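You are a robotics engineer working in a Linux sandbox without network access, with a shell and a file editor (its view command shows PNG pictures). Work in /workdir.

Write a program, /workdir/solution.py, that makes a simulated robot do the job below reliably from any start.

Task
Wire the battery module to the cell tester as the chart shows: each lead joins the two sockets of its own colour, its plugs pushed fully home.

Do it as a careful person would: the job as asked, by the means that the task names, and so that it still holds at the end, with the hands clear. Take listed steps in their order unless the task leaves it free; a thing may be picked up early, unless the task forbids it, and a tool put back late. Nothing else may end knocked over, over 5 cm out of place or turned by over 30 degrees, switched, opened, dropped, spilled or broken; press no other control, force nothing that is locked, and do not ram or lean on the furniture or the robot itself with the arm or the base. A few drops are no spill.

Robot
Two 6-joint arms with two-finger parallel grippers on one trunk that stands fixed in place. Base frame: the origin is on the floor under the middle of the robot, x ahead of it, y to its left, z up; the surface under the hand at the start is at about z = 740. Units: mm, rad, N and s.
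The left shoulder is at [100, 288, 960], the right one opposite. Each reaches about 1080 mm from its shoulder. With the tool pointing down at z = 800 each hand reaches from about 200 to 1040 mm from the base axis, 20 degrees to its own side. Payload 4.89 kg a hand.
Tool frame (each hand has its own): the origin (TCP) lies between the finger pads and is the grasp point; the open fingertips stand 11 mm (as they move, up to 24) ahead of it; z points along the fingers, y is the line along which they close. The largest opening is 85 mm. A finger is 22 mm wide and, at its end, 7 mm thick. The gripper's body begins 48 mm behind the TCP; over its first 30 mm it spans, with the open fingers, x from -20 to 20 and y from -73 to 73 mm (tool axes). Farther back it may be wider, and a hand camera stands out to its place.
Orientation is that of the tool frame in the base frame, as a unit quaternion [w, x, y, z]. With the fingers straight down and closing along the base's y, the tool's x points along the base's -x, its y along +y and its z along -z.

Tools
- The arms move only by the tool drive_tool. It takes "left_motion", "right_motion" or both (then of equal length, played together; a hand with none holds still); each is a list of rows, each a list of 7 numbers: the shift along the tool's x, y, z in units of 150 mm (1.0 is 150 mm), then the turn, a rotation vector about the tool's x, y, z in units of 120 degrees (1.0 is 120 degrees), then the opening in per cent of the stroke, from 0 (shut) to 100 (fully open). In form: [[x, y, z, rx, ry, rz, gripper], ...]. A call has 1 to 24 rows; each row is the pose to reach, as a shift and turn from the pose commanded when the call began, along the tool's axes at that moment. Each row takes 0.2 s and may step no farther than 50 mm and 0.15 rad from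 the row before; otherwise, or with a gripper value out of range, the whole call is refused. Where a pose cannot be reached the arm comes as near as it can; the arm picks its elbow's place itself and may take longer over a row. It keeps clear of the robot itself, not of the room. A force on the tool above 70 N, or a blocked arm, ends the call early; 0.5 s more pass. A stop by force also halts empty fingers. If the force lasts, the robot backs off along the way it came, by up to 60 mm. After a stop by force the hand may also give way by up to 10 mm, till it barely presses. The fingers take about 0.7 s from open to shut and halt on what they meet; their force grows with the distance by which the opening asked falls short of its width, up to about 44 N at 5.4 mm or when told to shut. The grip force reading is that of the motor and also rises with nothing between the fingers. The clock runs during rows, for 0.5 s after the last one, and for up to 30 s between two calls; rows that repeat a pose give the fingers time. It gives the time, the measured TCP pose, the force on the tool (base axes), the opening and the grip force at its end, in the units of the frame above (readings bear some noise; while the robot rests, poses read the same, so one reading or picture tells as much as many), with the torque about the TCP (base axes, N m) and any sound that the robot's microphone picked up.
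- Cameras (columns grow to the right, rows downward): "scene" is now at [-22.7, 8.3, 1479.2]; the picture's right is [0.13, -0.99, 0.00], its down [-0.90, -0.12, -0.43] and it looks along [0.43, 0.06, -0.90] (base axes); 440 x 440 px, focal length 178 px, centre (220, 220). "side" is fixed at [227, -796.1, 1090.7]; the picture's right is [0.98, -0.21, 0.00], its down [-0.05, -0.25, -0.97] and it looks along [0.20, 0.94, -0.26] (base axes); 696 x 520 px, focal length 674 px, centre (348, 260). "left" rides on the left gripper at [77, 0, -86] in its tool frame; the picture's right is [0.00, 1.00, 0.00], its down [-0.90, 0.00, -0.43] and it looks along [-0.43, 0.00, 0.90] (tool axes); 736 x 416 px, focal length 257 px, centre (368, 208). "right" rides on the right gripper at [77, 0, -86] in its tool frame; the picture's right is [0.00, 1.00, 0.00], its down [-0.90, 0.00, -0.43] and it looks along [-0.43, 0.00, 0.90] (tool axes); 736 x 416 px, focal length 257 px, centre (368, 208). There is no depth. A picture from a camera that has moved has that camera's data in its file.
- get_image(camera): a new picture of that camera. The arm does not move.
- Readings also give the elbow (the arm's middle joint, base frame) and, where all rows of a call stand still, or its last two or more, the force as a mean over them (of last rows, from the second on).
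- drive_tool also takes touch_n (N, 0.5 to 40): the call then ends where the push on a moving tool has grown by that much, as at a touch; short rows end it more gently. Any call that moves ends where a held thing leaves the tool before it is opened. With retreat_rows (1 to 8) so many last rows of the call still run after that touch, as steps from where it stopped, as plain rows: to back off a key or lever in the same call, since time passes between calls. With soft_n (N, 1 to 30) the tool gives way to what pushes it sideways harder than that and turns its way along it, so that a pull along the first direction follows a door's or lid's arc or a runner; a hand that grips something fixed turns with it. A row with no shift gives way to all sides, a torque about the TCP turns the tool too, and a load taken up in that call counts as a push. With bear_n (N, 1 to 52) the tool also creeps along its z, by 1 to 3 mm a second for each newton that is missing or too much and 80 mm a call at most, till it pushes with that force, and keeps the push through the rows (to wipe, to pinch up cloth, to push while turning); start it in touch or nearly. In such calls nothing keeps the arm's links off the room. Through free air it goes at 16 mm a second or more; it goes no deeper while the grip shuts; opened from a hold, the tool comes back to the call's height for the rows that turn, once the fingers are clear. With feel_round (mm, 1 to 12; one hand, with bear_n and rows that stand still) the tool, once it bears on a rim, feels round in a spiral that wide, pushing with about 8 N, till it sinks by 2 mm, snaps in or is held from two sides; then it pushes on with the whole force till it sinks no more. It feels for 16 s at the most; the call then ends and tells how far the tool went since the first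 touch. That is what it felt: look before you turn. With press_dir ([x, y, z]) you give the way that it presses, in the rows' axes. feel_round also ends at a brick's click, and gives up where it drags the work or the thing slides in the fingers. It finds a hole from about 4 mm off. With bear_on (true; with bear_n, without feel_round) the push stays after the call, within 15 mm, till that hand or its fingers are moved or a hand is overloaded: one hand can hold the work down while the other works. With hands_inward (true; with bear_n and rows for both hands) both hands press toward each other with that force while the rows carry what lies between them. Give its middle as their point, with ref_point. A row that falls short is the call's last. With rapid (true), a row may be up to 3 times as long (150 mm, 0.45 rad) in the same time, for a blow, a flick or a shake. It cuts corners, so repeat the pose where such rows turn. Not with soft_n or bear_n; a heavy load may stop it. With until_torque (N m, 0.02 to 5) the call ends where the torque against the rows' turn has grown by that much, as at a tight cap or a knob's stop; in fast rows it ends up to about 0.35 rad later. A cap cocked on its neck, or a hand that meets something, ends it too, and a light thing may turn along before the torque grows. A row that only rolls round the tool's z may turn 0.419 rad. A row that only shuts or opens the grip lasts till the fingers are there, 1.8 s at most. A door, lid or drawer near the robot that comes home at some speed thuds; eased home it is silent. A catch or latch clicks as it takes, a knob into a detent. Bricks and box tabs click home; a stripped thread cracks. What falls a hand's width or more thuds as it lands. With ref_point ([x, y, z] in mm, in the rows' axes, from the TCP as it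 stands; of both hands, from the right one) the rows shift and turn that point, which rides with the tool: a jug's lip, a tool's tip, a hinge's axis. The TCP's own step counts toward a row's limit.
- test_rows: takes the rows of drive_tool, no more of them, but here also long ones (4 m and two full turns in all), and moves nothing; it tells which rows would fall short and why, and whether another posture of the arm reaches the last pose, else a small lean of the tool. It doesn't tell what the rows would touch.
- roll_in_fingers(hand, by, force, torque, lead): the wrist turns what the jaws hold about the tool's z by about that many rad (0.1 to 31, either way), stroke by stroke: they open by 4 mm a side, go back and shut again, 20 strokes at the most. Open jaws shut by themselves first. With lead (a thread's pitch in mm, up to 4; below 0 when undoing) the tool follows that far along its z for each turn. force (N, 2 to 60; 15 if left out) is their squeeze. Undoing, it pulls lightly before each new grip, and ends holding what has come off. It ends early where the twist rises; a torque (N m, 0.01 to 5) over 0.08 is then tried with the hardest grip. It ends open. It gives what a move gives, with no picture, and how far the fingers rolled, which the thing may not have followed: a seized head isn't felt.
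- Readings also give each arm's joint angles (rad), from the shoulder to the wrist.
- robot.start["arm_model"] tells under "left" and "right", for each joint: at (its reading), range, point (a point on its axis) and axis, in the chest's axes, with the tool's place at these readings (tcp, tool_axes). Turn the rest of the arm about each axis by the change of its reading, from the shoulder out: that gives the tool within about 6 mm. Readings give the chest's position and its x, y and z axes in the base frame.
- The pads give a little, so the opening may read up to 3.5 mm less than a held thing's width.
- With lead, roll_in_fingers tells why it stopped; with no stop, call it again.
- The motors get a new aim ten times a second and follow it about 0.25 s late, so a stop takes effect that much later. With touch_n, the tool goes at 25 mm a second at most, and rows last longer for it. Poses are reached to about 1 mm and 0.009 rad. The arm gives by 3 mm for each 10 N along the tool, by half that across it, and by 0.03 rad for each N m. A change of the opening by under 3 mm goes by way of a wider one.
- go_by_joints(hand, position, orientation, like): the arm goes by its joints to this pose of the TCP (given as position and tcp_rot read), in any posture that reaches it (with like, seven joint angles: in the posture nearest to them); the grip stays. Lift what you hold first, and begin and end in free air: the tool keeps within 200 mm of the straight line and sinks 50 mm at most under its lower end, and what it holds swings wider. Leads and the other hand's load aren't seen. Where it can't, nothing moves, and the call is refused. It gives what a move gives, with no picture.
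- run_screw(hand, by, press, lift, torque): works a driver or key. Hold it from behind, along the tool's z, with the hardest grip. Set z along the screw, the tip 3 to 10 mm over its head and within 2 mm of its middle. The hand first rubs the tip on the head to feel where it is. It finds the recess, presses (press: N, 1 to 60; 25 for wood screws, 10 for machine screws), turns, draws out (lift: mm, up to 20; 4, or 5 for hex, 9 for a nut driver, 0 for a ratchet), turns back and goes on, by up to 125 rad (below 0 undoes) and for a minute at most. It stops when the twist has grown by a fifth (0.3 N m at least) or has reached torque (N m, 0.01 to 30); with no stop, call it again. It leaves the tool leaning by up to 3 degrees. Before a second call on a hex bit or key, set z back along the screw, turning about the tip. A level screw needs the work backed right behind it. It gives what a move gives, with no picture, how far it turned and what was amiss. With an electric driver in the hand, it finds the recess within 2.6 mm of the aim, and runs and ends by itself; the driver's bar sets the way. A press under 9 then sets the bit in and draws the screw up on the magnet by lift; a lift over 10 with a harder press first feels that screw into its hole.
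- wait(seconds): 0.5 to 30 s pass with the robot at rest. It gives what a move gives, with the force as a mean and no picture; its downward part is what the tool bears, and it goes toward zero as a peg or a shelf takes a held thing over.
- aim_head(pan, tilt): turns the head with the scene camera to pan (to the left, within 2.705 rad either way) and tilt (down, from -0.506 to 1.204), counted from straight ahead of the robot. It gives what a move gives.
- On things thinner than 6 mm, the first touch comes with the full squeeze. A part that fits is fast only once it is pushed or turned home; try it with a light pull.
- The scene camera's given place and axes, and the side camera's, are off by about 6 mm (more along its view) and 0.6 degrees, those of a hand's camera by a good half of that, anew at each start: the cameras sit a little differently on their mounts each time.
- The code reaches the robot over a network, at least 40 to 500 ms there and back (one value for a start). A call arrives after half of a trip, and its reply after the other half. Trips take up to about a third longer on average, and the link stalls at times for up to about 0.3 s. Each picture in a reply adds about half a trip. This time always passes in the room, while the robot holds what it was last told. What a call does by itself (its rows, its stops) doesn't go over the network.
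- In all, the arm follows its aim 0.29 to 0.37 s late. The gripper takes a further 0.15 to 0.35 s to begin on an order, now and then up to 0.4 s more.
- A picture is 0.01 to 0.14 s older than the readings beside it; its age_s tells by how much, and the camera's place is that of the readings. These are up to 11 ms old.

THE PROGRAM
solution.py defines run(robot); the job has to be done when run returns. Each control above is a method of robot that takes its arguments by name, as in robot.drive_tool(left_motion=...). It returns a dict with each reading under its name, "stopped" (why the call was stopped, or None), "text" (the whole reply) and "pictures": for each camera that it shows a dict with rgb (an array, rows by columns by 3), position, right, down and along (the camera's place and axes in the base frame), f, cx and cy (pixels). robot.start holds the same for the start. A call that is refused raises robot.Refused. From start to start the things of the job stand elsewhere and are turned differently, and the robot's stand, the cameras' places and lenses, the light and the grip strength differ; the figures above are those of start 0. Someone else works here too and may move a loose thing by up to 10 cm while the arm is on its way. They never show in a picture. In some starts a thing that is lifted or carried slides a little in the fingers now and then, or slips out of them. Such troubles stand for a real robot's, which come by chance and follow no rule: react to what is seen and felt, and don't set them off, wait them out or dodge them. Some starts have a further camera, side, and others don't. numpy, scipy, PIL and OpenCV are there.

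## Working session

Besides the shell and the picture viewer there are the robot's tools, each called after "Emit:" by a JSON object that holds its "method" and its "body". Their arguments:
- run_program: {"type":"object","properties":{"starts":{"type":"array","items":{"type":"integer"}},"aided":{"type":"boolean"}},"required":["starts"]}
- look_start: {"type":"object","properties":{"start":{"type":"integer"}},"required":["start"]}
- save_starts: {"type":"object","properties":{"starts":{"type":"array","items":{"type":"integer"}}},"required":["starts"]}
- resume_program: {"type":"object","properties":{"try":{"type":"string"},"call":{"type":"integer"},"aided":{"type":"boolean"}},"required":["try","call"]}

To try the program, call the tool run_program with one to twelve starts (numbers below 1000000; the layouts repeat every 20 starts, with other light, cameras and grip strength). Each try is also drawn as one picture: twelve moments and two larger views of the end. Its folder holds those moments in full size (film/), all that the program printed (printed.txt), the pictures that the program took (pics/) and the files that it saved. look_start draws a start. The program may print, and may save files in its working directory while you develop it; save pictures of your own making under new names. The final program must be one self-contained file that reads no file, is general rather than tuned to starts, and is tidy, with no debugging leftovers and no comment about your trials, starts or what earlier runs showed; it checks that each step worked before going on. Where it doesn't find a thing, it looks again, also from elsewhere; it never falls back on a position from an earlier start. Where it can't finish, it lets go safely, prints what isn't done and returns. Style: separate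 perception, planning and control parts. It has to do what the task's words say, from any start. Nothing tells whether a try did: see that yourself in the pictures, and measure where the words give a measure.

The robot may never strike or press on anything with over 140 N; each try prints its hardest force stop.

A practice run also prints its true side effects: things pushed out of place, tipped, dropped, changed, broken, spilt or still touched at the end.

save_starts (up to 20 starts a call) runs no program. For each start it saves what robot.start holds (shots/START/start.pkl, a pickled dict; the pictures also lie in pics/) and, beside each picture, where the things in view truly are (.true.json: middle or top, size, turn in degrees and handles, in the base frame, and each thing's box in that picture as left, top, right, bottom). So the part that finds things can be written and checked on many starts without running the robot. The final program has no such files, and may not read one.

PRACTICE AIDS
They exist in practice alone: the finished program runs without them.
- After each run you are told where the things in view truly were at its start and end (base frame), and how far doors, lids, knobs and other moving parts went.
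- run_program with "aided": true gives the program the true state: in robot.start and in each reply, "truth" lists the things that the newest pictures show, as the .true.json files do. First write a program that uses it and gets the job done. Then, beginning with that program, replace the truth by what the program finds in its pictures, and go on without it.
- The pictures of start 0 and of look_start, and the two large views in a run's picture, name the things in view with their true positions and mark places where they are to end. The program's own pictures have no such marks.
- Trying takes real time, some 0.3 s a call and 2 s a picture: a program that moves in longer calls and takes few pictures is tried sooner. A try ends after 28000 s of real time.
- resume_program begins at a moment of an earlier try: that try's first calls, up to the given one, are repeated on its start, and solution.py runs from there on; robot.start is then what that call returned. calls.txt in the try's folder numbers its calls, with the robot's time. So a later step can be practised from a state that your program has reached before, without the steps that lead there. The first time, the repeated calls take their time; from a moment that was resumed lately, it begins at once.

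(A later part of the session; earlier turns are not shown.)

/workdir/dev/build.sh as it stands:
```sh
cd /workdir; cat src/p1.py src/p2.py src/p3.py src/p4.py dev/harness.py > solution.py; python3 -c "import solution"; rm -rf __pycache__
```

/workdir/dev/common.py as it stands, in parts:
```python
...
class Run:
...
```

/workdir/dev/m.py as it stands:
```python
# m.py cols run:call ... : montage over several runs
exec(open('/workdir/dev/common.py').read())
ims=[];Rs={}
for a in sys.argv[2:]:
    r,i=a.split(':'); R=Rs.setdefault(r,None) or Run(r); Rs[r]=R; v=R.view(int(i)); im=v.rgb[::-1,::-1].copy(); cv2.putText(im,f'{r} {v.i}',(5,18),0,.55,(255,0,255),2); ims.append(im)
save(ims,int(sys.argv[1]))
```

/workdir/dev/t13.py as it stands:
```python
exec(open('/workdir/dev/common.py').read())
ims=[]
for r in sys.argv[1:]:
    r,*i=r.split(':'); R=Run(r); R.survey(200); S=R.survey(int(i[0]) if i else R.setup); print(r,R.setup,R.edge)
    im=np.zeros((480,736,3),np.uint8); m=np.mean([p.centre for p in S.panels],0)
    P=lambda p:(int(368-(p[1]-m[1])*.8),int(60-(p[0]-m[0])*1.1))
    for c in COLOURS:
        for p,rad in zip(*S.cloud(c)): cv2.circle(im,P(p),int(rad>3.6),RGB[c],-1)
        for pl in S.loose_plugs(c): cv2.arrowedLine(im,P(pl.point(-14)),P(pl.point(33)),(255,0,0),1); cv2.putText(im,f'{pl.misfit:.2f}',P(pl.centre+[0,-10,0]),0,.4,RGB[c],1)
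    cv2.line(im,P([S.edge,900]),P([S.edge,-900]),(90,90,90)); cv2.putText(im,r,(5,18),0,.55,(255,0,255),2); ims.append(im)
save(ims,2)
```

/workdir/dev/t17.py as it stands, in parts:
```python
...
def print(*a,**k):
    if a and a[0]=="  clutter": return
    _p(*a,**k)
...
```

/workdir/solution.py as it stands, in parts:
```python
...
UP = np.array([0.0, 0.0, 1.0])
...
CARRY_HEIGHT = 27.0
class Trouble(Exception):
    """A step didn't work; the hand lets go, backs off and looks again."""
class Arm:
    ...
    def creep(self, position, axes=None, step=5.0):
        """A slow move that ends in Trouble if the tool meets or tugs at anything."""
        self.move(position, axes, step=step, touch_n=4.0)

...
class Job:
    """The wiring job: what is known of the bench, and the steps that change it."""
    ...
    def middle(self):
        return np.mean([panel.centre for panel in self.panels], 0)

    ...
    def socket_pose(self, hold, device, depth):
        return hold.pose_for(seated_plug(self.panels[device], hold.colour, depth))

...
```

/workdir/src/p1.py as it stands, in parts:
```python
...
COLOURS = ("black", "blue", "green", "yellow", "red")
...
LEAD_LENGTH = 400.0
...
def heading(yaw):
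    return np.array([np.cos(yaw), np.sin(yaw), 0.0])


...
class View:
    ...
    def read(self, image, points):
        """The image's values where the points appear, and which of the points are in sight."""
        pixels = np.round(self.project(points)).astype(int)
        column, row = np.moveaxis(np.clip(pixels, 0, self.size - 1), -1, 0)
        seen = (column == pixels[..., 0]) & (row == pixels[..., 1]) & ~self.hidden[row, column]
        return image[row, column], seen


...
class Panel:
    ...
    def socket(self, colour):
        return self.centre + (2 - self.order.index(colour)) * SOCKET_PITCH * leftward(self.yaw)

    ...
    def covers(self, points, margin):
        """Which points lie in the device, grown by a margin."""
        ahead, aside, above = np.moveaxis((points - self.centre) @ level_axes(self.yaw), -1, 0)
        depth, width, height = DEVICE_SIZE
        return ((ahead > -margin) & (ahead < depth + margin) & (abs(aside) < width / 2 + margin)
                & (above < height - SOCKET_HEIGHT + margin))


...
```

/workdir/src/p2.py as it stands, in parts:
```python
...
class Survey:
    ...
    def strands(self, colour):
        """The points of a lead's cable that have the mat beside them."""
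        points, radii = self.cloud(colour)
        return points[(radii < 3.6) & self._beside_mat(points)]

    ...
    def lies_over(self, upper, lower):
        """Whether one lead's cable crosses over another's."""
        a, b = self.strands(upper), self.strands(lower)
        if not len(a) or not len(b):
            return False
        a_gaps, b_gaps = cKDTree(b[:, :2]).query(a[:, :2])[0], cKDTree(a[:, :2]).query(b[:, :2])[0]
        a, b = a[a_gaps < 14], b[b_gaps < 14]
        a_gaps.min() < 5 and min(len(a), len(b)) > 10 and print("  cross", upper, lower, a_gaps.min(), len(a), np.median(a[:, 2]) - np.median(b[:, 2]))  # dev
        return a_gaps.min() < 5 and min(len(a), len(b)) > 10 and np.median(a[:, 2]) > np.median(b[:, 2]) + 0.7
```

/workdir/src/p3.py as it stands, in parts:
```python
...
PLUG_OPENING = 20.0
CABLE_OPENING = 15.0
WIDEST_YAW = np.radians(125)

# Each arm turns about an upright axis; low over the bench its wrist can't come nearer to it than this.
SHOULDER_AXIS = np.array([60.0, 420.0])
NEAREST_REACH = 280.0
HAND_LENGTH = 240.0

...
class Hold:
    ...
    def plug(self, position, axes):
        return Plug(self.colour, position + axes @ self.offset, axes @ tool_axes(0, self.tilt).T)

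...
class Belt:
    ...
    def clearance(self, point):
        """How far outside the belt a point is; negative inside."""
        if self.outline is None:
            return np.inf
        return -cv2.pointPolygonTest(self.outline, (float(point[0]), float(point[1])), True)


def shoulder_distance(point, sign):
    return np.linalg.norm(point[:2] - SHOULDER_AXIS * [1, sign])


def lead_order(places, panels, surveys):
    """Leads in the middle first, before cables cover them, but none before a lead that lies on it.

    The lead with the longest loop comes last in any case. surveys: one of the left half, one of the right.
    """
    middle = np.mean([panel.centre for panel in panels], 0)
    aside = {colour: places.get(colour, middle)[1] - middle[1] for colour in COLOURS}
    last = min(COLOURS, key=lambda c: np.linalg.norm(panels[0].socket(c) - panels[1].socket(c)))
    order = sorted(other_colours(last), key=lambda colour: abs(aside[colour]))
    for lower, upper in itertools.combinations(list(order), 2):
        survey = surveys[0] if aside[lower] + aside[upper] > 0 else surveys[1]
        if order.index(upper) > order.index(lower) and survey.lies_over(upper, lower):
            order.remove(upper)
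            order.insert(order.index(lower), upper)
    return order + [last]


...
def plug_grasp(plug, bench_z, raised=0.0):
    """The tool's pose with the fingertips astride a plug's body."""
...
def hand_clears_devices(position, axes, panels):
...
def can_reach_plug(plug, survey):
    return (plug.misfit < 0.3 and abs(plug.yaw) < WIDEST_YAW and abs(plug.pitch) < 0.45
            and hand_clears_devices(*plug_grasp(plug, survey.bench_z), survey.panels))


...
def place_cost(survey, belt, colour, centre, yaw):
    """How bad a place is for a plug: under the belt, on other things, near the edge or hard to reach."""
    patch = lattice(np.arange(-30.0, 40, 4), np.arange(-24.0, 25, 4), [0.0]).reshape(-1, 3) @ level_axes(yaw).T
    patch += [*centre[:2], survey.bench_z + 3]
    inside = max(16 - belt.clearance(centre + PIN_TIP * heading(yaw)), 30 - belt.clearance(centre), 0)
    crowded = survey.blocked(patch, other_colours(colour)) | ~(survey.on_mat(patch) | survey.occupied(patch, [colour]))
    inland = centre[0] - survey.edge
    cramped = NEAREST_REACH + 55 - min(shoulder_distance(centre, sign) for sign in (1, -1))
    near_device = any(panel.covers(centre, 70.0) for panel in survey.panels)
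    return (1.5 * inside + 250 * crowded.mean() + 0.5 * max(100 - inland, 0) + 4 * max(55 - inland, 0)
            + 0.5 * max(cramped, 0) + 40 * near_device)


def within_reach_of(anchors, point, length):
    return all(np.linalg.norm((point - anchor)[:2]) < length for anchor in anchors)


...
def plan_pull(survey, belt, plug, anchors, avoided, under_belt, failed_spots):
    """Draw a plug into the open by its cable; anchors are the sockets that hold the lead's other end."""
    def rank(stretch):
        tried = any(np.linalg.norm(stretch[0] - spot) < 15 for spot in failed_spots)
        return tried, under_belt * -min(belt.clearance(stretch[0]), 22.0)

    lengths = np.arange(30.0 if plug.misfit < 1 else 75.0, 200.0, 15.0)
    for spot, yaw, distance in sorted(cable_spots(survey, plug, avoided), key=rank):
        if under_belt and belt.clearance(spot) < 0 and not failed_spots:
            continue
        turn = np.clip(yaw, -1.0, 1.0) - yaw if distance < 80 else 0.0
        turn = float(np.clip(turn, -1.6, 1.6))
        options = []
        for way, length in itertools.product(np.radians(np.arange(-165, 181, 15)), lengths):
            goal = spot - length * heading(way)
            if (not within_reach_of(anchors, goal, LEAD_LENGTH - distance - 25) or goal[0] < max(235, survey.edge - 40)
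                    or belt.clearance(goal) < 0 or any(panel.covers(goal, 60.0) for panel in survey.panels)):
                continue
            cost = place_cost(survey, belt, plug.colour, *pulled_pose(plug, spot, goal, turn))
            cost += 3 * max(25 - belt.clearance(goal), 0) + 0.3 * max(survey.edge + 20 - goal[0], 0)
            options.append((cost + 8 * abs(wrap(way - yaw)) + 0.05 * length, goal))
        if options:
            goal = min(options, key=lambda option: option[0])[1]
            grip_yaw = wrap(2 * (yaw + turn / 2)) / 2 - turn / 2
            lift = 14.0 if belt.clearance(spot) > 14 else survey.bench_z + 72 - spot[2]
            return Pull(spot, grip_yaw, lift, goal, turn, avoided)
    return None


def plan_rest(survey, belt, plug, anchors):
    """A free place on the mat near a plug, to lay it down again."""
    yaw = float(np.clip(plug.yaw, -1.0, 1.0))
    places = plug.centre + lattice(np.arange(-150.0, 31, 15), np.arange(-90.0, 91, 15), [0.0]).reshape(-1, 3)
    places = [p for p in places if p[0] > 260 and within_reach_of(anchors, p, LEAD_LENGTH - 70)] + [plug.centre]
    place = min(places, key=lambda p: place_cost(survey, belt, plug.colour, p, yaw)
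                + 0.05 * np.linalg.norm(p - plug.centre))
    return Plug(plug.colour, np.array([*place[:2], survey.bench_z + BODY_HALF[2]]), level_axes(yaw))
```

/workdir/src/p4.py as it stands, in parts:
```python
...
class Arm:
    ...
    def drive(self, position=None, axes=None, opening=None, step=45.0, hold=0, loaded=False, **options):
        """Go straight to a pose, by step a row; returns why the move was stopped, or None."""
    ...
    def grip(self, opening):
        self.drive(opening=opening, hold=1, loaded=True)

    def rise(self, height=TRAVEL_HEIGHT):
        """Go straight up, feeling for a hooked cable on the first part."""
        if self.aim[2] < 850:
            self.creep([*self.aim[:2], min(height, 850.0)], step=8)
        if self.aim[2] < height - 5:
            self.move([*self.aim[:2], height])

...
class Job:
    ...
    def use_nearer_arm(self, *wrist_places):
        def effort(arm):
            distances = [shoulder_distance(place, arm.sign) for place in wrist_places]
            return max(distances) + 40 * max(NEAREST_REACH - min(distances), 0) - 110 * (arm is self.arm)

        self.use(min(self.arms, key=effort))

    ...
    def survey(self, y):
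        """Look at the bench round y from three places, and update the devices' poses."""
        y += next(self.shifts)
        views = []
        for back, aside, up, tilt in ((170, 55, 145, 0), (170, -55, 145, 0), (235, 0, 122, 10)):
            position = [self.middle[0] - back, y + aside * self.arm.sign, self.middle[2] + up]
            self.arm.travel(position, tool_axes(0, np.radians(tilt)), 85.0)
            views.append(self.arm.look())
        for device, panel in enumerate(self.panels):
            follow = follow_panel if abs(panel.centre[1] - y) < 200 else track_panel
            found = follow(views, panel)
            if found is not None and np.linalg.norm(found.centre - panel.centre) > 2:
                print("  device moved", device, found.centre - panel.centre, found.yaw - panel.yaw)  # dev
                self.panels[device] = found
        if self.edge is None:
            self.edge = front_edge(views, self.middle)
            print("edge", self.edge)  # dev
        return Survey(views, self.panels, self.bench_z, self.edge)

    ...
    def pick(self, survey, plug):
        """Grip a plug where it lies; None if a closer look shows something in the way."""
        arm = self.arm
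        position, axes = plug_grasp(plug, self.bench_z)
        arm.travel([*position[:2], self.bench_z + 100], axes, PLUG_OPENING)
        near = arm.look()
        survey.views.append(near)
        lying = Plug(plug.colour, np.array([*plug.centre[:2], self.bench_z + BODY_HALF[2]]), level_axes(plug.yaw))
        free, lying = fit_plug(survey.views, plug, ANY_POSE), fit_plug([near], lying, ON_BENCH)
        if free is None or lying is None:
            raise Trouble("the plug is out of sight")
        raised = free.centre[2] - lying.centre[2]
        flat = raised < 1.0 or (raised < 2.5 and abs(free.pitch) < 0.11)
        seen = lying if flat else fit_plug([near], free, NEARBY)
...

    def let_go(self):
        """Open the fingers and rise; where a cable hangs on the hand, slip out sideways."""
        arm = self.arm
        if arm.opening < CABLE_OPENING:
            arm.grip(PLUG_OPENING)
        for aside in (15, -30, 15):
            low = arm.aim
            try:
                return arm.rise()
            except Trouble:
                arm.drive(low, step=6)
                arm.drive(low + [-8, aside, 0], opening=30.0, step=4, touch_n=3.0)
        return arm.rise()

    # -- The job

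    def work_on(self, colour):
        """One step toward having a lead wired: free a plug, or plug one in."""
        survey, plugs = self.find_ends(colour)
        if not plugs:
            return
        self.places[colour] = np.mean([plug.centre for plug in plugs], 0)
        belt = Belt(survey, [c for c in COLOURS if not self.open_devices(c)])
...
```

```bash
cd /workdir; python3 - <<'E'
p='src/p3.py'; s=open(p).read()
s=s.replace("""# Each arm turns about an upright axis; low over the bench its wrist can't come nearer to it than this.
SHOULDER_AXIS = np.array([60.0, 420.0])
NEAREST_REACH = 280.0
""","""# Each arm turns about an upright axis. Over the bench a wrist has to keep off its own and the other's.
SHOULDER_AXIS = np.array([60.0, 420.0])
OWN_SHOULDER_GAP = 282.0
OTHER_SHOULDER_GAP = 310.0
""")
s=s.replace("""def lead_order(""","""def reach_margin(wrist_places, sign):
    \"\"\"By how much an arm's wrist keeps off the shoulders at these places; sign is 1 for the left arm.\"\"\"
    return min(min(shoulder_distance(place, sign) - OWN_SHOULDER_GAP,
                   shoulder_distance(place, -sign) - OTHER_SHOULDER_GAP) for place in wrist_places)


def best_reach_margin(*wrist_places):
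    return max(reach_margin(wrist_places, sign) for sign in (1, -1))


def wrist_place(position, axes):
    return position - HAND_LENGTH * axes[:, 2]


def lead_order(""")
s=s.replace("""    return (plug.misfit < 0.3 and abs(plug.yaw) < WIDEST_YAW and abs(plug.pitch) < 0.45
            and hand_clears_devices(*plug_grasp(plug, survey.bench_z), survey.panels))
""","""    grasp = plug_grasp(plug, survey.bench_z)
    return (plug.misfit < 0.3 and abs(plug.yaw) < WIDEST_YAW and abs(plug.pitch) < 0.45
            and hand_clears_devices(*grasp, survey.panels) and best_reach_margin(wrist_place(*grasp)) > 0)
""")
s=s.replace("""    cramped = NEAREST_REACH + 55 - min(shoulder_distance(centre, sign) for sign in (1, -1))
""","""    cramped = 15 - best_reach_margin(centre - 50 * heading(yaw))
""")
s=s.replace("+ 0.5 * max(cramped, 0) + 40","+ 1.5 * max(cramped, 0) + 40")
s=s.replace("""                    or belt.clearance(goal) < 0 or any(panel.covers(goal, 60.0) for panel in survey.panels)):
""","""                    or belt.clearance(goal) < 0 or any(panel.covers(goal, 60.0) for panel in survey.panels)
                    or best_reach_margin(spot, goal) < 0):
""")
s=s.replace("""    places = [p for p in places if p[0] > 260 and within_reach_of(anchors, p, LEAD_LENGTH - 70)] + [plug.centre]
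""","""    places = [p for p in places if p[0] > 260 and within_reach_of(anchors, p, LEAD_LENGTH - 70)
              and best_reach_margin(p - 50 * heading(yaw)) > 30] + [plug.centre]
""")
open(p,'w').write(s)
p='src/p4.py'; s=open(p).read()
s=s.replace("""            distances = [shoulder_distance(place, arm.sign) for place in wrist_places]
            return max(distances) + 40 * max(NEAREST_REACH - min(distances), 0) - 110 * (arm is self.arm)
""","""            stretch = max(shoulder_distance(place, arm.sign) for place in wrist_places)
            return stretch + 1000 * (reach_margin(wrist_places, arm.sign) < 0) - 110 * (arm is self.arm)
""")
s=s.replace("""        position, axes = plug_grasp(plug, self.bench_z)
        self.use_nearer_arm(position - HAND_LENGTH * axes[:, 2], self.panels[device].socket(colour))
""","""        self.use_nearer_arm(wrist_place(*plug_grasp(plug, self.bench_z)), self.panels[device].socket(colour))
""")
s=s.replace("        y += next(self.shifts)\n","        y = np.clip(y, -320, 320) + next(self.shifts)\n")
old=s[s.index("    def let_go("):s.index("    # -- The job")]
new='''    def let_go(self):
        """Open the fingers and rise; where a cable or the other arm is in the way, slip out sideways."""
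        arm = self.arm
        if arm.opening < CABLE_OPENING:
            arm.grip(PLUG_OPENING)
        for inward in (15, -30, 45, 60):
            low = arm.aim
            try:
                return arm.rise()
            except Trouble:
                arm.drive(low, step=6)
                arm.drive(low - [8, inward * np.sign(low[1]), 0], opening=30.0, step=4, touch_n=3.0)
        return arm.rise()

'''
s=s.replace(old,new)
open(p,'w').write(s)
E
grep -n NEAREST src/*.py; sed -n '/^\[30/,/^\[33/p' runs/009_start32/out.txt | cut -c1-200; sed -n '/^\[27/,/^\[33/p' runs/009_start51/out.txt | cut -c1-200;  sed -n '/^\[33/,/^\[45/p' runs/009_start39/out.txt | cut -c1-200; python3 dev/m.py 2 009_start32:313 009_start32:317 009_start32:321 009_start51:289 009_start39:348 009_start39:408
```

```text
[302]   grip 11.8 (.06 -1.4 .70)
[307]   panel (.32 -1.2) -.00
[310]   slip (.44 .47) .01
[315]   enter (1.3 .23 -.00) (-16.1 -5.3 4.0)
[319]   felt (17.9 -1.2 1.5) (-1.7 -.10 -.60)
[322]   push 18.2 (-19.9 -4.4 4.2)
[327]   depth yellow 17.9 .03
[337] ends yellow (543 -264 746 -1.0 -.01 .05)
[273]   cable 1.7 (1.4 .11 3.3)
[289] ends green (493 -278 745 1.0 -.00 .14)
[289]   depth green 34.7 .85
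[289]   depth green 34.9 .78
[289]   guess (449 -353 741 -2.0)
[298] ends green (488 -265 749 .47 .15 .10) (493 -277 744 1.0 .01 .11)
[302] pick green (487 -264) .51 .11 free (1.5 -2.4 .43) -.05 .20 True
[302]   clutter .00 2 821
[302]   clutter 3.5 2 675
[302] pull (488 -265 749) 58.8 True (451 -284 743 .52 14.0 425 -299 .00) 4
[312]   cable 1.9 (-.20 .40 1.7)
[327] ends green (462 -279 745 .50 -.01 .03) (494 -279 744 .96 -.00 .04)
[331] pick green (494 -279) .96 .03 free (.38 .37 -.68) .00 .03 True
[331]   enter (5.4 -.10 .29) (-2.4 -2.5 -.70)
[332]   push 18.7 (-16.6 -5.7 3.8)
[337]   depth blue 17.0 .02
[348] ends black (436 168 744 .50 .04 .05)
[348]   depth black 30.9 .89
[348]   depth black 35.4 .81
[348]   guess (438 -12.4 756 .11)
[357] ends black (436 168 745 .50 .04 .04)
[357]   depth black 27.6 .96
[357]   depth black 37.3 .79
[357]   guess (372 -22.8 747 -.54)
[357] pull (372 -22.8 747) 34.2 True (334 5.3 743 -.93 14.0 315 77.8 .00) 4
[365]   cable 2.6 (-.49 .39 1.1)
[380] ends black (450 175 744 .25 -.01 .04) (498 46.7 748 .37 -.14 .04)
[380] pull (498 46.7 748) -24.3 True (397 15.5 755 .19 14.0 292 15.5 .00) 4
[387]   cable 1.6 (-.42 .82 .49)
[402] ends black (398 6.5 747 -.08 .09 .03) (443 170 746 .41 .04 .05)
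[408] pick black (399 7.1) -.06 .03 free (-1.9 -.11 2.5) .15 .04 False
[408]   clutter .00 3 26
[408]   clutter 3.5 3 35
[408] pull (398 6.5 747) 14.4 True (357 9.3 742 -.07 14.0 313 21.0 .00) 4
[418]   cable 2.6 (.20 -.23 1.3)
[435] ends black (355 17.4 744 -.09 -.03 .04) (443 169 745 .30 .04 .04)
[441] pick black (354 18.2) -.07 .03 free (.49 -.36 -.46) .02 .04 True
[444]   grip 11.9 (.11 .04 .31)
[448]   panel (.20 .02) .00
[451]   slip (-.21 .34) .02
```

View /workdir/dev/a.png

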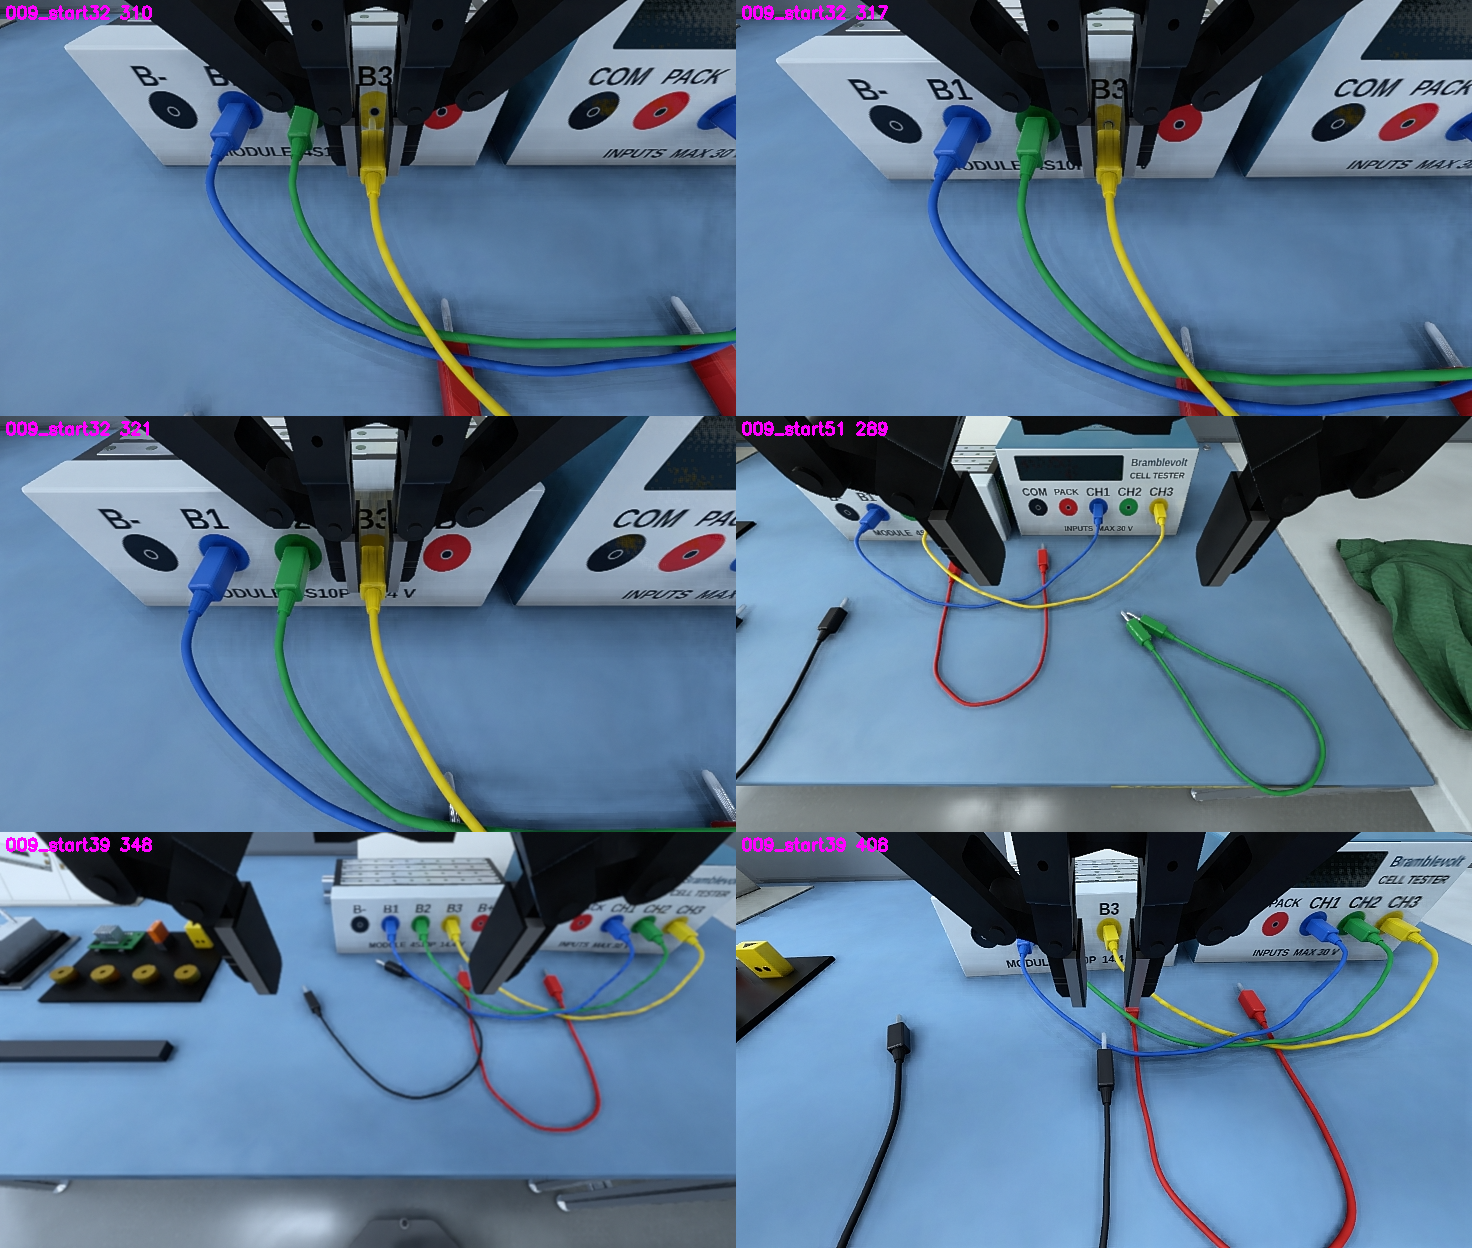

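```bash
cd /workdir; for d in runs/009_*; do echo $d; grep -h "cross\|edge\|] (" $d/out.txt; done; python3 dev/t13.py 009_start39 009_start33 009_start35 009_start32
```

```text
runs/009_start29
[59] edge 246
[70] (green blue yellow black red) (black blue green yellow red)
runs/009_start32
[59] edge 299
[70]   cross black blue 2.0 96 -.10
[70]   cross yellow green 1.2 73 -2.6
[70] (blue green yellow black red) (black blue green yellow red)
runs/009_start33
[68] edge 350
[79]   cross black blue .87 64 3.4
[79] (black blue green yellow red) (black blue green yellow red)
runs/009_start35
[59] edge 249
[70]   cross black blue 1.4 39 2.1
[70] (green black blue yellow red) (black blue green yellow red)
runs/009_start37
[59] edge 251
[70]   cross black blue .57 106 2.1
[70] (green black blue yellow red) (black blue green yellow red)
runs/009_start39
[59] edge 247
[70]   cross yellow green .66 84 2.1
[70]   cross black blue 3.2 185 .64
[70] (yellow green blue black red) (black blue green yellow red)
runs/009_start51
[62] edge 350
[73]   cross yellow green .98 74 3.0
[73] (blue yellow green black red) (black blue green yellow red)
runs/009_start56
[65] edge 348
[76]   cross black green 1.8 43 -9.2
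[76]   cross black blue .57 81 2.2
[76] (green black blue yellow red) (black blue green yellow red)
009_start39 70 247.11659999999995
009_start33 79 349.7188
009_start35 70 246.68360000000007
009_start32 70 298.1612
```

View /workdir/dev/a.png

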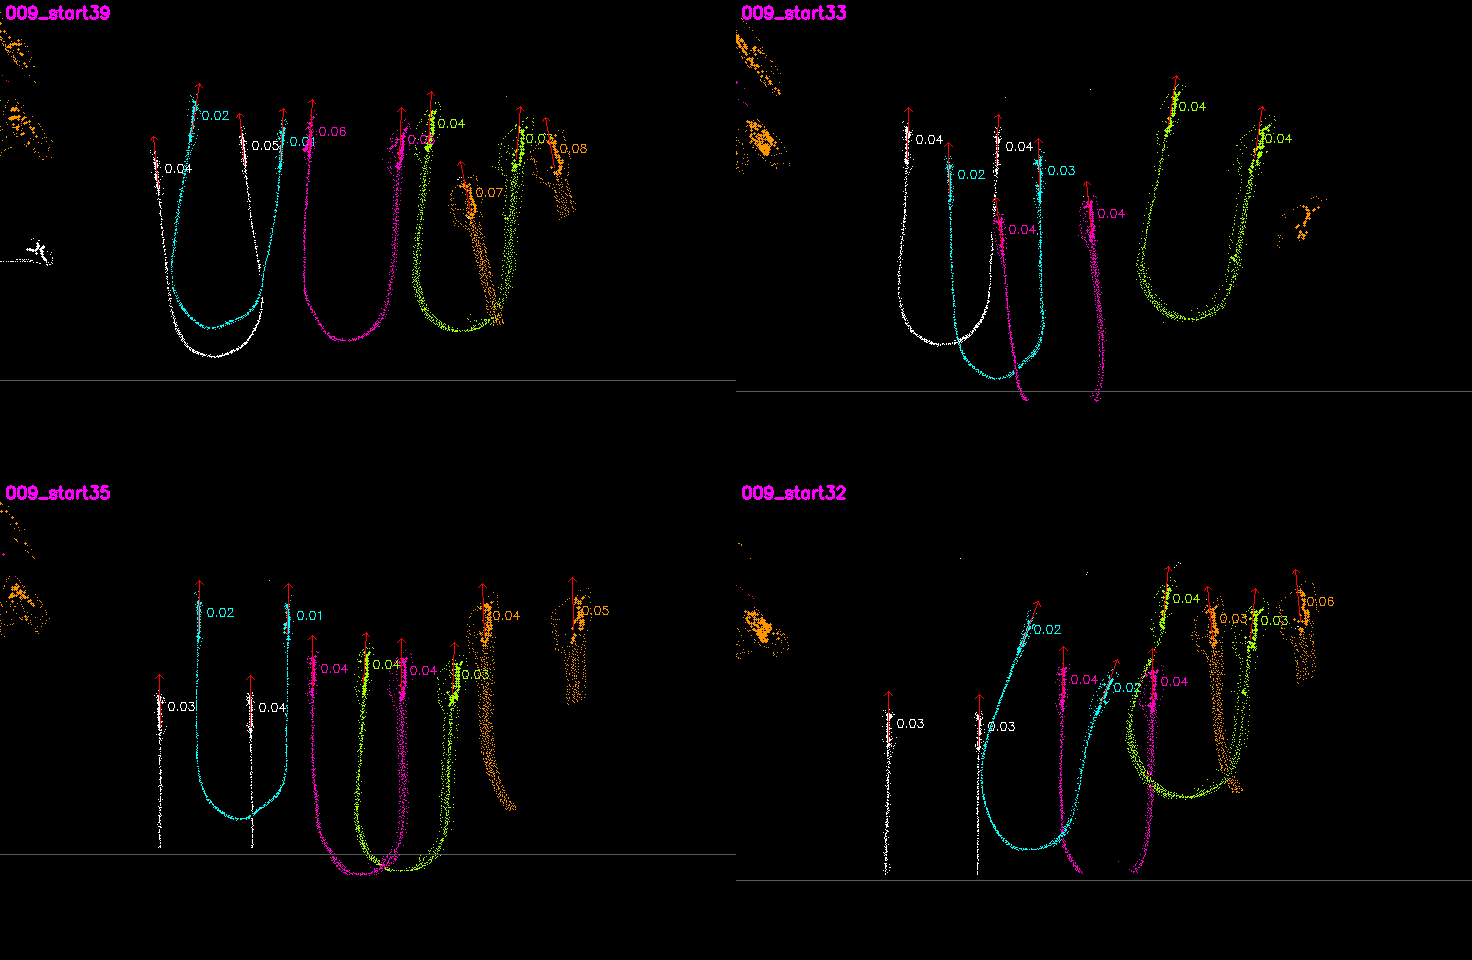

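```bash
cd /workdir; cat > dev/t18.py <<'E'
exec(open('/workdir/dev/common.py').read())
ds=sorted(glob.glob('/workdir/runs/00[789]*'),key=lambda d:int(d.split('start')[-1])%20)[int(sys.argv[1])::2]
for d in ds:
    R=Run(d); R.survey(200); c=[k for k in R.P if k<=R.setup]; Ss=[R.survey(c[-1]),R.survey(c[-4])]; out=[]
    Ss.sort(key=lambda S:-S.views[2].position[1]); m=np.mean([p.centre for p in R.panels],0)
    for u,l in itertools.combinations(COLOURS,2):
        for k,S in enumerate(Ss):
            a,b=S.strands(u),S.strands(l)
            if not len(a) or not len(b): continue
            ag,bg=cKDTree(b[:,:2]).query(a[:,:2])[0],cKDTree(a[:,:2]).query(b[:,:2])[0]
            A,B=a[ag<14],b[bg<14]
            if ag.min()<5 and min(len(A),len(B))>10 and (A[:,1].mean()>m[1])==(k==0):
                out.append(f"{u}/{l} gap {ag.min():.1f} n{len(A)} med {np.median(A[:,2])-np.median(B[:,2]):.1f} p80 {np.percentile(A[:,2],80)-np.percentile(B[:,2],80):.1f}")
    print(int(d.split('start')[-1])%20,d[-11:],' | '.join(out),flush=True)
E
(python3 dev/t18.py 0 > /tmp/o0 2>&1 &  python3 dev/t18.py 1 > /tmp/o1 2>&1; wait); sort -n /tmp/o0 /tmp/o1
```

```text
1 /007_start1 black/blue gap 2.2 n64 med -2.1 p80 -2.8 | green/red gap 0.3 n89 med 3.1 p80 6.3
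2 /007_start2 blue/red gap 1.2 n73 med 2.9 p80 4.9 | green/yellow gap 1.4 n72 med 2.2 p80 3.8
4 /007_start4 black/blue gap 0.9 n364 med 0.2 p80 0.2
5 /007_start5 black/blue gap 0.6 n295 med -0.8 p80 -1.8 | green/red gap 0.4 n67 med -2.6 p80 -2.1
6 /007_start6 blue/red gap 0.5 n63 med -3.6 p80 -1.6 | green/yellow gap 0.7 n71 med -2.2 p80 -1.5
7 /007_start7 black/green gap 3.7 n11 med -1.5 p80 -3.3 | blue/red gap 0.5 n115 med -1.2 p80 0.3 | green/red gap 0.5 n54 med 1.6 p80 1.5
8 /008_start8 blue/red gap 0.2 n581 med 1.6 p80 2.7 | blue/red gap 0.1 n416 med 2.2 p80 1.6
9 /008_start9 green/red gap 0.3 n59 med -2.9 p80 -3.1
9 009_start29 black/green gap 0.3 n19 med 1.1 p80 1.3 | black/red gap 0.8 n14 med -3.9 p80 -5.4 | green/red gap 0.6 n57 med -2.5 p80 -2.9
10 008_start10 blue/red gap 1.3 n69 med 3.5 p80 5.5
11 008_start31 blue/red gap 0.7 n81 med 1.5 p80 1.0 | green/yellow gap 1.1 n47 med -2.6 p80 0.0 | green/red gap 1.2 n118 med 0.6 p80 0.8
11 009_start51 blue/red gap 0.2 n94 med 2.9 p80 3.6 | green/yellow gap 1.0 n49 med -3.0 p80 -3.2 | green/red gap 1.5 n113 med 0.0 p80 2.6
12 008_start12 black/blue gap 1.2 n79 med 0.4 p80 -0.3 | blue/red gap 0.5 n111 med 2.8 p80 4.4 | green/yellow gap 1.4 n157 med 2.7 p80 4.3 | green/red gap 0.9 n109 med 3.5 p80 5.8
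12 009_start32 black/blue gap 2.0 n96 med -0.1 p80 -1.0 | blue/red gap 0.7 n101 med 2.3 p80 3.8 | green/yellow gap 1.2 n88 med 2.6 p80 2.9 | green/red gap 2.0 n128 med 3.5 p80 3.5
13 008_start13 black/blue gap 0.8 n72 med 2.8 p80 2.3 | black/red gap 0.8 n26 med 2.9 p80 -2.2 | blue/red gap 2.7 n66 med -1.9 p80 -0.5
13 009_start33 black/blue gap 0.9 n64 med 3.4 p80 2.9 | black/red gap 3.4 n39 med -0.2 p80 -4.8 | blue/red gap 0.7 n81 med -3.1 p80 -2.4
14 008_start34 black/green gap 2.9 n31 med -0.1 p80 -3.3
15 008_start15 black/blue gap 1.1 n46 med 2.7 p80 1.1
15 009_start35 black/blue gap 1.4 n38 med 2.0 p80 -0.3
16 008_start36 black/blue gap 1.4 n77 med 3.1 p80 3.7 | black/green gap 0.4 n15 med 1.2 p80 -1.1 | green/red gap 0.7 n70 med 3.6 p80 3.6
16 009_start56 black/blue gap 0.6 n83 med 2.3 p80 1.4 | green/red gap 0.7 n72 med 2.9 p80 2.3
17 008_start17 black/blue gap 0.5 n112 med 2.5 p80 1.6
17 009_start37 black/blue gap 0.6 n106 med 2.2 p80 1.5
18 008_start18 green/yellow gap 0.5 n180 med -3.0 p80 -3.4 | green/red gap 0.3 n136 med -2.5 p80 -2.6
19 008_start19 black/blue gap 0.5 n255 med 1.1 p80 0.3 | green/yellow gap 1.7 n70 med -3.1 p80 -2.2
19 009_start39 black/blue gap 3.2 n185 med 0.6 p80 -1.4 | green/yellow gap 0.7 n65 med -2.2 p80 -2.5
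```

```bash
cd /workdir; python3 - <<'E'
p='src/p2.py'; s=open(p).read()
s=s.replace("return a_gaps.min() < 5 and min(len(a), len(b)) > 10 and np.median(a[:, 2]) > np.median(b[:, 2]) + 0.7","return a_gaps.min() < 5 and min(len(a), len(b)) > 30 and np.median(a[:, 2]) > np.median(b[:, 2]) + 0.5")
open(p,'w').write(s)
E
cat > dev/inject.py <<'E'

# ---- fault injection: let the plug go on the way
_carry = Job.carry; _n = [0]
def _carry2(self, hold, device):
    _n[0] += 1
    rng = np.random.default_rng(int(abs(self.middle[1]) * 1000) // 5000 + _n[0])
    if _n[0] in (3, 7, 11):
        arm = self.arm; share = rng.choice([0.0, 0.5, 0.8, 1.0, 1.0])
        position, axes = self.socket_pose(hold, device, -22)
        arm.creep([*arm.aim[:2], position[2] + CARRY_HEIGHT], step=8)
        turn = Rotation.from_matrix(axes @ arm.aim_axes.T).as_rotvec()
        if share: arm.creep(arm.aim + share * (position + CARRY_HEIGHT * UP - arm.aim), Rotation.from_rotvec(share * turn).as_matrix() @ arm.aim_axes, step=10)
        arm.grip(18.0); arm.grip(0.0)
        print("! INJECTED drop", hold.colour, device, share, arm.gap)
        raise Trouble("injected")
    return _carry(self, hold, device)
Job.carry = _carry2
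E
sh dev/build.sh; cat dev/inject.py >> solution.py; python3 -c "import solution"; rm -rf __pycache__
```

```text
(no output)
```

Emit:
{"method": "run_program", "body": {"starts": [55,20,21,23,26,30]}}

```text
start 55: the program ran to its end; ended at 1092 s after 734 calls; force stops 0; side effects: none; picture: runs/011_start55/film.png
truly, at the start (base frame, mm): black test lead middle [264.0, 208.0, 741.0]; black plug middle [382.0, 265.0, 746.0], turned -90.0 degrees; black plug middle [380.0, 152.0, 746.0], turned -89.0 degrees; blue test lead middle [349.0, 163.0, 742.0]; blue plug middle [467.0, 217.0, 746.0], turned -91.0 degrees; blue plug middle [465.0, 105.0, 746.0], turned -91.0 degrees; red test lead middle [298.0, 16.0, 743.0]; red plug middle [416.0, 74.0, 746.0], turned -91.0 degrees; red plug middle [415.0, -38.0, 746.0], turned -91.0 degrees; green test lead middle [298.0, -39.0, 742.0]; green plug middle [419.0, 9.0, 746.0], turned -93.0 degrees; green plug middle [411.0, -103.0, 746.0], turned -95.0 degrees; yellow test lead middle [349.0, -203.0, 742.0]; yellow plug middle [464.0, -142.0, 746.0], turned -87.0 degrees; yellow plug middle [469.0, -253.0, 746.0], turned -87.0 degrees; cell tester middle [601.0, -126.0, 797.0], turned -93.0 degrees
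truly, at the end (base frame, mm): black test lead middle [425.0, 81.0, 761.0]; black plug middle [512.0, 210.0, 785.0], turned -88.0 degrees; black plug middle [534.0, -42.0, 785.0], turned -94.0 degrees; blue test lead middle [433.0, 22.0, 765.0]; blue plug middle [513.0, 171.0, 785.0], turned -88.0 degrees; blue plug middle [529.0, -122.0, 785.0], turned -94.0 degrees; red test lead middle [411.0, -17.0, 763.0]; red plug middle [517.0, 51.0, 785.0], turned -88.0 degrees; red plug middle [532.0, -82.0, 785.0], turned -93.0 degrees; green test lead middle [435.0, -17.0, 760.0]; green plug middle [515.0, 131.0, 785.0], turned -88.0 degrees; green plug middle [527.0, -162.0, 785.0], turned -94.0 degrees; yellow test lead middle [432.0, -56.0, 765.0]; yellow plug middle [516.0, 91.0, 785.0], turned -88.0 degrees; yellow plug middle [525.0, -202.0, 785.0], turned -94.0 degrees; green t-shirt middle [381.0, -563.0, 762.0]

start 20: the program ran to its end; ended at 1045 s after 683 calls; force stops 0; side effects: none; picture: runs/011_start20/film.png
truly, at the start (base frame, mm): black test lead middle [333.0, 257.0, 743.0]; black plug middle [449.0, 312.0, 746.0], turned -89.0 degrees; black plug middle [451.0, 200.0, 746.0], turned -92.0 degrees; blue test lead middle [344.0, 196.0, 742.0]; blue plug middle [462.0, 253.0, 746.0], turned -90.0 degrees; blue plug middle [462.0, 141.0, 746.0], turned -90.0 degrees; red test lead middle [358.0, 57.0, 742.0]; red plug middle [475.0, 113.0, 746.0], turned -90.0 degrees; red plug middle [475.0, 1.0, 746.0], turned -90.0 degrees; green test lead middle [308.0, 9.0, 743.0]; green plug middle [433.0, 46.0, 746.0], turned -99.0 degrees; green plug middle [415.0, -65.0, 746.0], turned -99.0 degrees; yellow test lead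 middle [403.0, -271.0, 742.0]; yellow plug middle [504.0, -188.0, 746.0], turned -76.0 degrees; yellow plug middle [531.0, -297.0, 746.0], turned -76.0 degrees; output socket middle [551.0, 489.0, 762.0], turned -90.0 degrees
truly, at the end (base frame, mm): black test lead middle [435.0, 117.0, 761.0]; black plug middle [519.0, 254.0, 785.0], turned -83.0 degrees; black plug middle [547.0, 12.0, 785.0], turned -90.0 degrees; blue test lead middle [448.0, 61.0, 766.0]; blue plug middle [523.0, 214.0, 785.0], turned -83.0 degrees; blue plug middle [547.0, -68.0, 785.0], turned -90.0 degrees; red test lead middle [428.0, 27.0, 764.0]; red plug middle [537.0, 95.0, 785.0], turned -84.0 degrees; red plug middle [547.0, -28.0, 785.0], turned -89.0 degrees; green test lead middle [462.0, 22.0, 758.0]; green plug middle [528.0, 175.0, 785.0], turned -83.0 degrees; green plug middle [547.0, -108.0, 785.0], turned -90.0 degrees; yellow test lead middle [449.0, -11.0, 764.0]; yellow plug middle [532.0, 135.0, 785.0], turned -83.0 degrees; yellow plug middle [547.0, -148.0, 785.0], turned -90.0 degrees; green t-shirt middle [381.0, -513.0, 762.0]

start 21: the program ran to its end; ended at 1375 s after 836 calls; force stops 0; side effects: none; picture: runs/011_start21/film.png
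truly, at the start (base frame, mm): black test lead middle [387.0, 161.0, 742.0]; black plug middle [515.0, 157.0, 746.0], turned -116.0 degrees; black plug middle [466.0, 56.0, 746.0], turned -116.0 degrees; blue test lead middle [392.0, 40.0, 743.0]; blue plug middle [501.0, 117.0, 746.0], turned -82.0 degrees; blue plug middle [515.0, 3.0, 746.0], turned -80.0 degrees; red test lead middle [408.0, -96.0, 742.0]; red plug middle [525.0, -37.0, 746.0], turned -90.0 degrees; red plug middle [525.0, -149.0, 746.0], turned -90.0 degrees; green test lead middle [401.0, -156.0, 743.0]; green plug middle [512.0, -87.0, 746.0], turned -83.0 degrees; green plug middle [524.0, -198.0, 746.0], turned -84.0 degrees; yellow test lead middle [343.0, -396.0, 742.0]; yellow plug middle [450.0, -322.0, 746.0], turned -81.0 degrees; yellow plug middle [468.0, -433.0, 746.0], turned -81.0 degrees; battery module middle [663.0, 39.0, 780.0], turned -92.0 degrees
truly, at the end (base frame, mm): black test lead middle [493.0, 0.0, 760.0]; black plug middle [596.0, 122.0, 785.0], turned -92.0 degrees; black plug middle [582.0, -133.0, 785.0], turned -94.0 degrees; blue test lead middle [501.0, -61.0, 761.0]; blue plug middle [595.0, 82.0, 785.0], turned -92.0 degrees; blue plug middle [577.0, -213.0, 785.0], turned -94.0 degrees; red test lead middle [474.0, -109.0, 762.0]; red plug middle [590.0, -38.0, 785.0], turned -92.0 degrees; red plug middle [580.0, -173.0, 785.0], turned -94.0 degrees; green test lead middle [500.0, -101.0, 761.0]; green plug middle [593.0, 42.0, 785.0], turned -92.0 degrees; green plug middle [574.0, -253.0, 785.0], turned -94.0 degrees; yellow test lead middle [495.0, -137.0, 765.0]; yellow plug middle [592.0, 2.0, 785.0], turned -92.0 degrees; yellow plug middle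 [572.0, -293.0, 785.0], turned -94.0 degrees; green t-shirt middle [431.0, -663.0, 762.0]

start 23: the program ran to its end; ended at 1387 s after 829 calls; force stops 0; side effects: none; picture: runs/011_start23/film.png
truly, at the start (base frame, mm): black test lead middle [367.0, 220.0, 742.0]; black plug middle [493.0, 253.0, 746.0], turned -101.0 degrees; black plug middle [472.0, 143.0, 746.0], turned -101.0 degrees; blue test lead middle [338.0, 156.0, 743.0]; blue plug middle [459.0, 207.0, 746.0], turned -92.0 degrees; blue plug middle [452.0, 95.0, 746.0], turned -92.0 degrees; red test lead middle [328.0, 15.0, 742.0]; red plug middle [449.0, 63.0, 746.0], turned -94.0 degrees; red plug middle [442.0, -49.0, 746.0], turned -94.0 degrees; green test lead middle [358.0, -139.0, 743.0]; green plug middle [475.0, -80.0, 746.0], turned -90.0 degrees; green plug middle [476.0, -192.0, 746.0], turned -90.0 degrees; yellow test lead middle [361.0, -162.0, 742.0]; yellow plug middle [483.0, -112.0, 746.0], turned -92.0 degrees; yellow plug middle [476.0, -224.0, 746.0], turned -94.0 degrees; battery module middle [618.0, 132.0, 780.0], turned -90.0 degrees
truly, at the end (base frame, mm): black test lead middle [445.0, 85.0, 761.0]; black plug middle [547.0, 212.0, 785.0], turned -90.0 degrees; black plug middle [533.0, -46.0, 785.0], turned -90.0 degrees; blue test lead middle [458.0, 25.0, 762.0]; blue plug middle [547.0, 172.0, 785.0], turned -90.0 degrees; blue plug middle [534.0, -126.0, 785.0], turned -90.0 degrees; red test lead middle [427.0, -15.0, 762.0]; red plug middle [548.0, 52.0, 785.0], turned -90.0 degrees; red plug middle [533.0, -86.0, 785.0], turned -89.0 degrees; green test lead middle [458.0, -16.0, 760.0]; green plug middle [547.0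, 132.0, 785.0], turned -90.0 degrees; green plug middle [534.0, -166.0, 785.0], turned -90.0 degrees; yellow test lead middle [458.0, -57.0, 766.0]; yellow plug middle [547.0, 92.0, 785.0], turned -90.0 degrees; yellow plug middle [534.0, -206.0, 785.0], turned -90.0 degrees; green t-shirt middle [381.0, -563.0, 762.0]

start 26: the program ran to its end; ended at 1199 s after 762 calls; force stops 0; side effects: none; picture: runs/011_start26/film.png
truly, at the start (base frame, mm): black test lead middle [318.0, 265.0, 742.0]; black plug middle [448.0, 262.0, 746.0], turned -117.0 degrees; black plug middle [397.0, 162.0, 746.0], turned -117.0 degrees; blue test lead middle [366.0, 80.0, 742.0]; blue plug middle [495.0, 99.0, 746.0], turned -107.0 degrees; blue plug middle [462.0, -8.0, 746.0], turned -107.0 degrees; red test lead middle [359.0, 12.0, 743.0]; red plug middle [478.0, 63.0, 746.0], turned -91.0 degrees; red plug middle [475.0, -49.0, 746.0], turned -91.0 degrees; green test lead middle [358.0, -136.0, 742.0]; green plug middle [475.0, -80.0, 746.0], turned -90.0 degrees; green plug middle [475.0, -192.0, 746.0], turned -90.0 degrees; yellow test lead middle [251.0, -155.0, 739.0]; yellow plug middle [382.0, -156.0, 746.0], turned -116.0 degrees; yellow plug middle [332.0, -256.0, 746.0], turned -116.0 degrees; cell tester middle [600.0, -123.0, 797.0], turned -90.0 degrees
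truly, at the end (base frame, mm): black test lead middle [442.0, 87.0, 761.0]; black plug middle [547.0, 212.0, 785.0], turned -90.0 degrees; black plug middle [528.0, -43.0, 785.0], turned -90.0 degrees; blue test lead middle [455.0, 28.0, 758.0]; blue plug middle [547.0, 172.0, 785.0], turned -90.0 degrees; blue plug middle [528.0, -123.0, 785.0], turned -90.0 degrees; red test lead middle [424.0, -12.0, 762.0]; red plug middle [546.0, 52.0, 785.0], turned -90.0 degrees; red plug middle [529.0, -83.0, 785.0], turned -90.0 degrees; green test lead middle [457.0, -10.0, 764.0]; green plug middle [547.0, 132.0, 785.0], turned -90.0 degrees; green plug middle [529.0, -163.0, 785.0], turned -90.0 degrees; yellow test lead middle [457.0, -53.0, 763.0]; yellow plug middle [547.0, 92.0, 785.0], turned -90.0 degrees; yellow plug middle [529.0, -203.0, 785.0], turned -90.0 degrees; green t-shirt middle [381.0, -563.0, 762.0]

start 30: the program ran to its end; ended at 1252 s after 685 calls; force stops 0; side effects: none; picture: runs/011_start30/film.png
truly, at the start (base frame, mm): black test lead middle [367.0, 350.0, 742.0]; black plug middle [497.0, 368.0, 746.0], turned -108.0 degrees; black plug middle [461.0, 262.0, 746.0], turned -108.0 degrees; blue test lead middle [349.0, 74.0, 743.0]; blue plug middle [466.0, 130.0, 746.0], turned -89.0 degrees; blue plug middle [467.0, 18.0, 746.0], turned -89.0 degrees; red test lead middle [319.0, 18.0, 742.0]; red plug middle [442.0, 62.0, 746.0], turned -96.0 degrees; red plug middle [430.0, -49.0, 746.0], turned -96.0 degrees; green test lead middle [358.0, -136.0, 742.0]; green plug middle [475.0, -80.0, 746.0], turned -90.0 degrees; green plug middle [475.0, -192.0, 746.0], turned -90.0 degrees; yellow test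 lead middle [270.0, -301.0, 742.0]; yellow plug middle [371.0, -219.0, 746.0], turned -77.0 degrees; yellow plug middle [397.0, -328.0, 746.0], turned -77.0 degrees; cell tester middle [616.0, -122.0, 797.0], turned -91.0 degrees
truly, at the end (base frame, mm): black test lead middle [449.0, 85.0, 761.0]; black plug middle [547.0, 212.0, 785.0], turned -90.0 degrees; black plug middle [546.0, -41.0, 785.0], turned -91.0 degrees; blue test lead middle [461.0, 27.0, 761.0]; blue plug middle [547.0, 172.0, 785.0], turned -90.0 degrees; blue plug middle [545.0, -121.0, 785.0], turned -91.0 degrees; red test lead middle [432.0, -15.0, 763.0]; red plug middle [547.0, 52.0, 785.0], turned -90.0 degrees; red plug middle [545.0, -81.0, 785.0], turned -91.0 degrees; green test lead middle [460.0, -15.0, 762.0]; green plug middle [547.0, 132.0, 785.0], turned -90.0 degrees; green plug middle [544.0, -161.0, 785.0], turned -91.0 degrees; yellow test lead middle [460.0, -52.0, 765.0]; yellow plug middle [546.0, 92.0, 785.0], turned -90.0 degrees; yellow plug middle [544.0, -201.0, 785.0], turned -91.0 degrees; green t-shirt middle [381.0, -563.0, 762.0]
```

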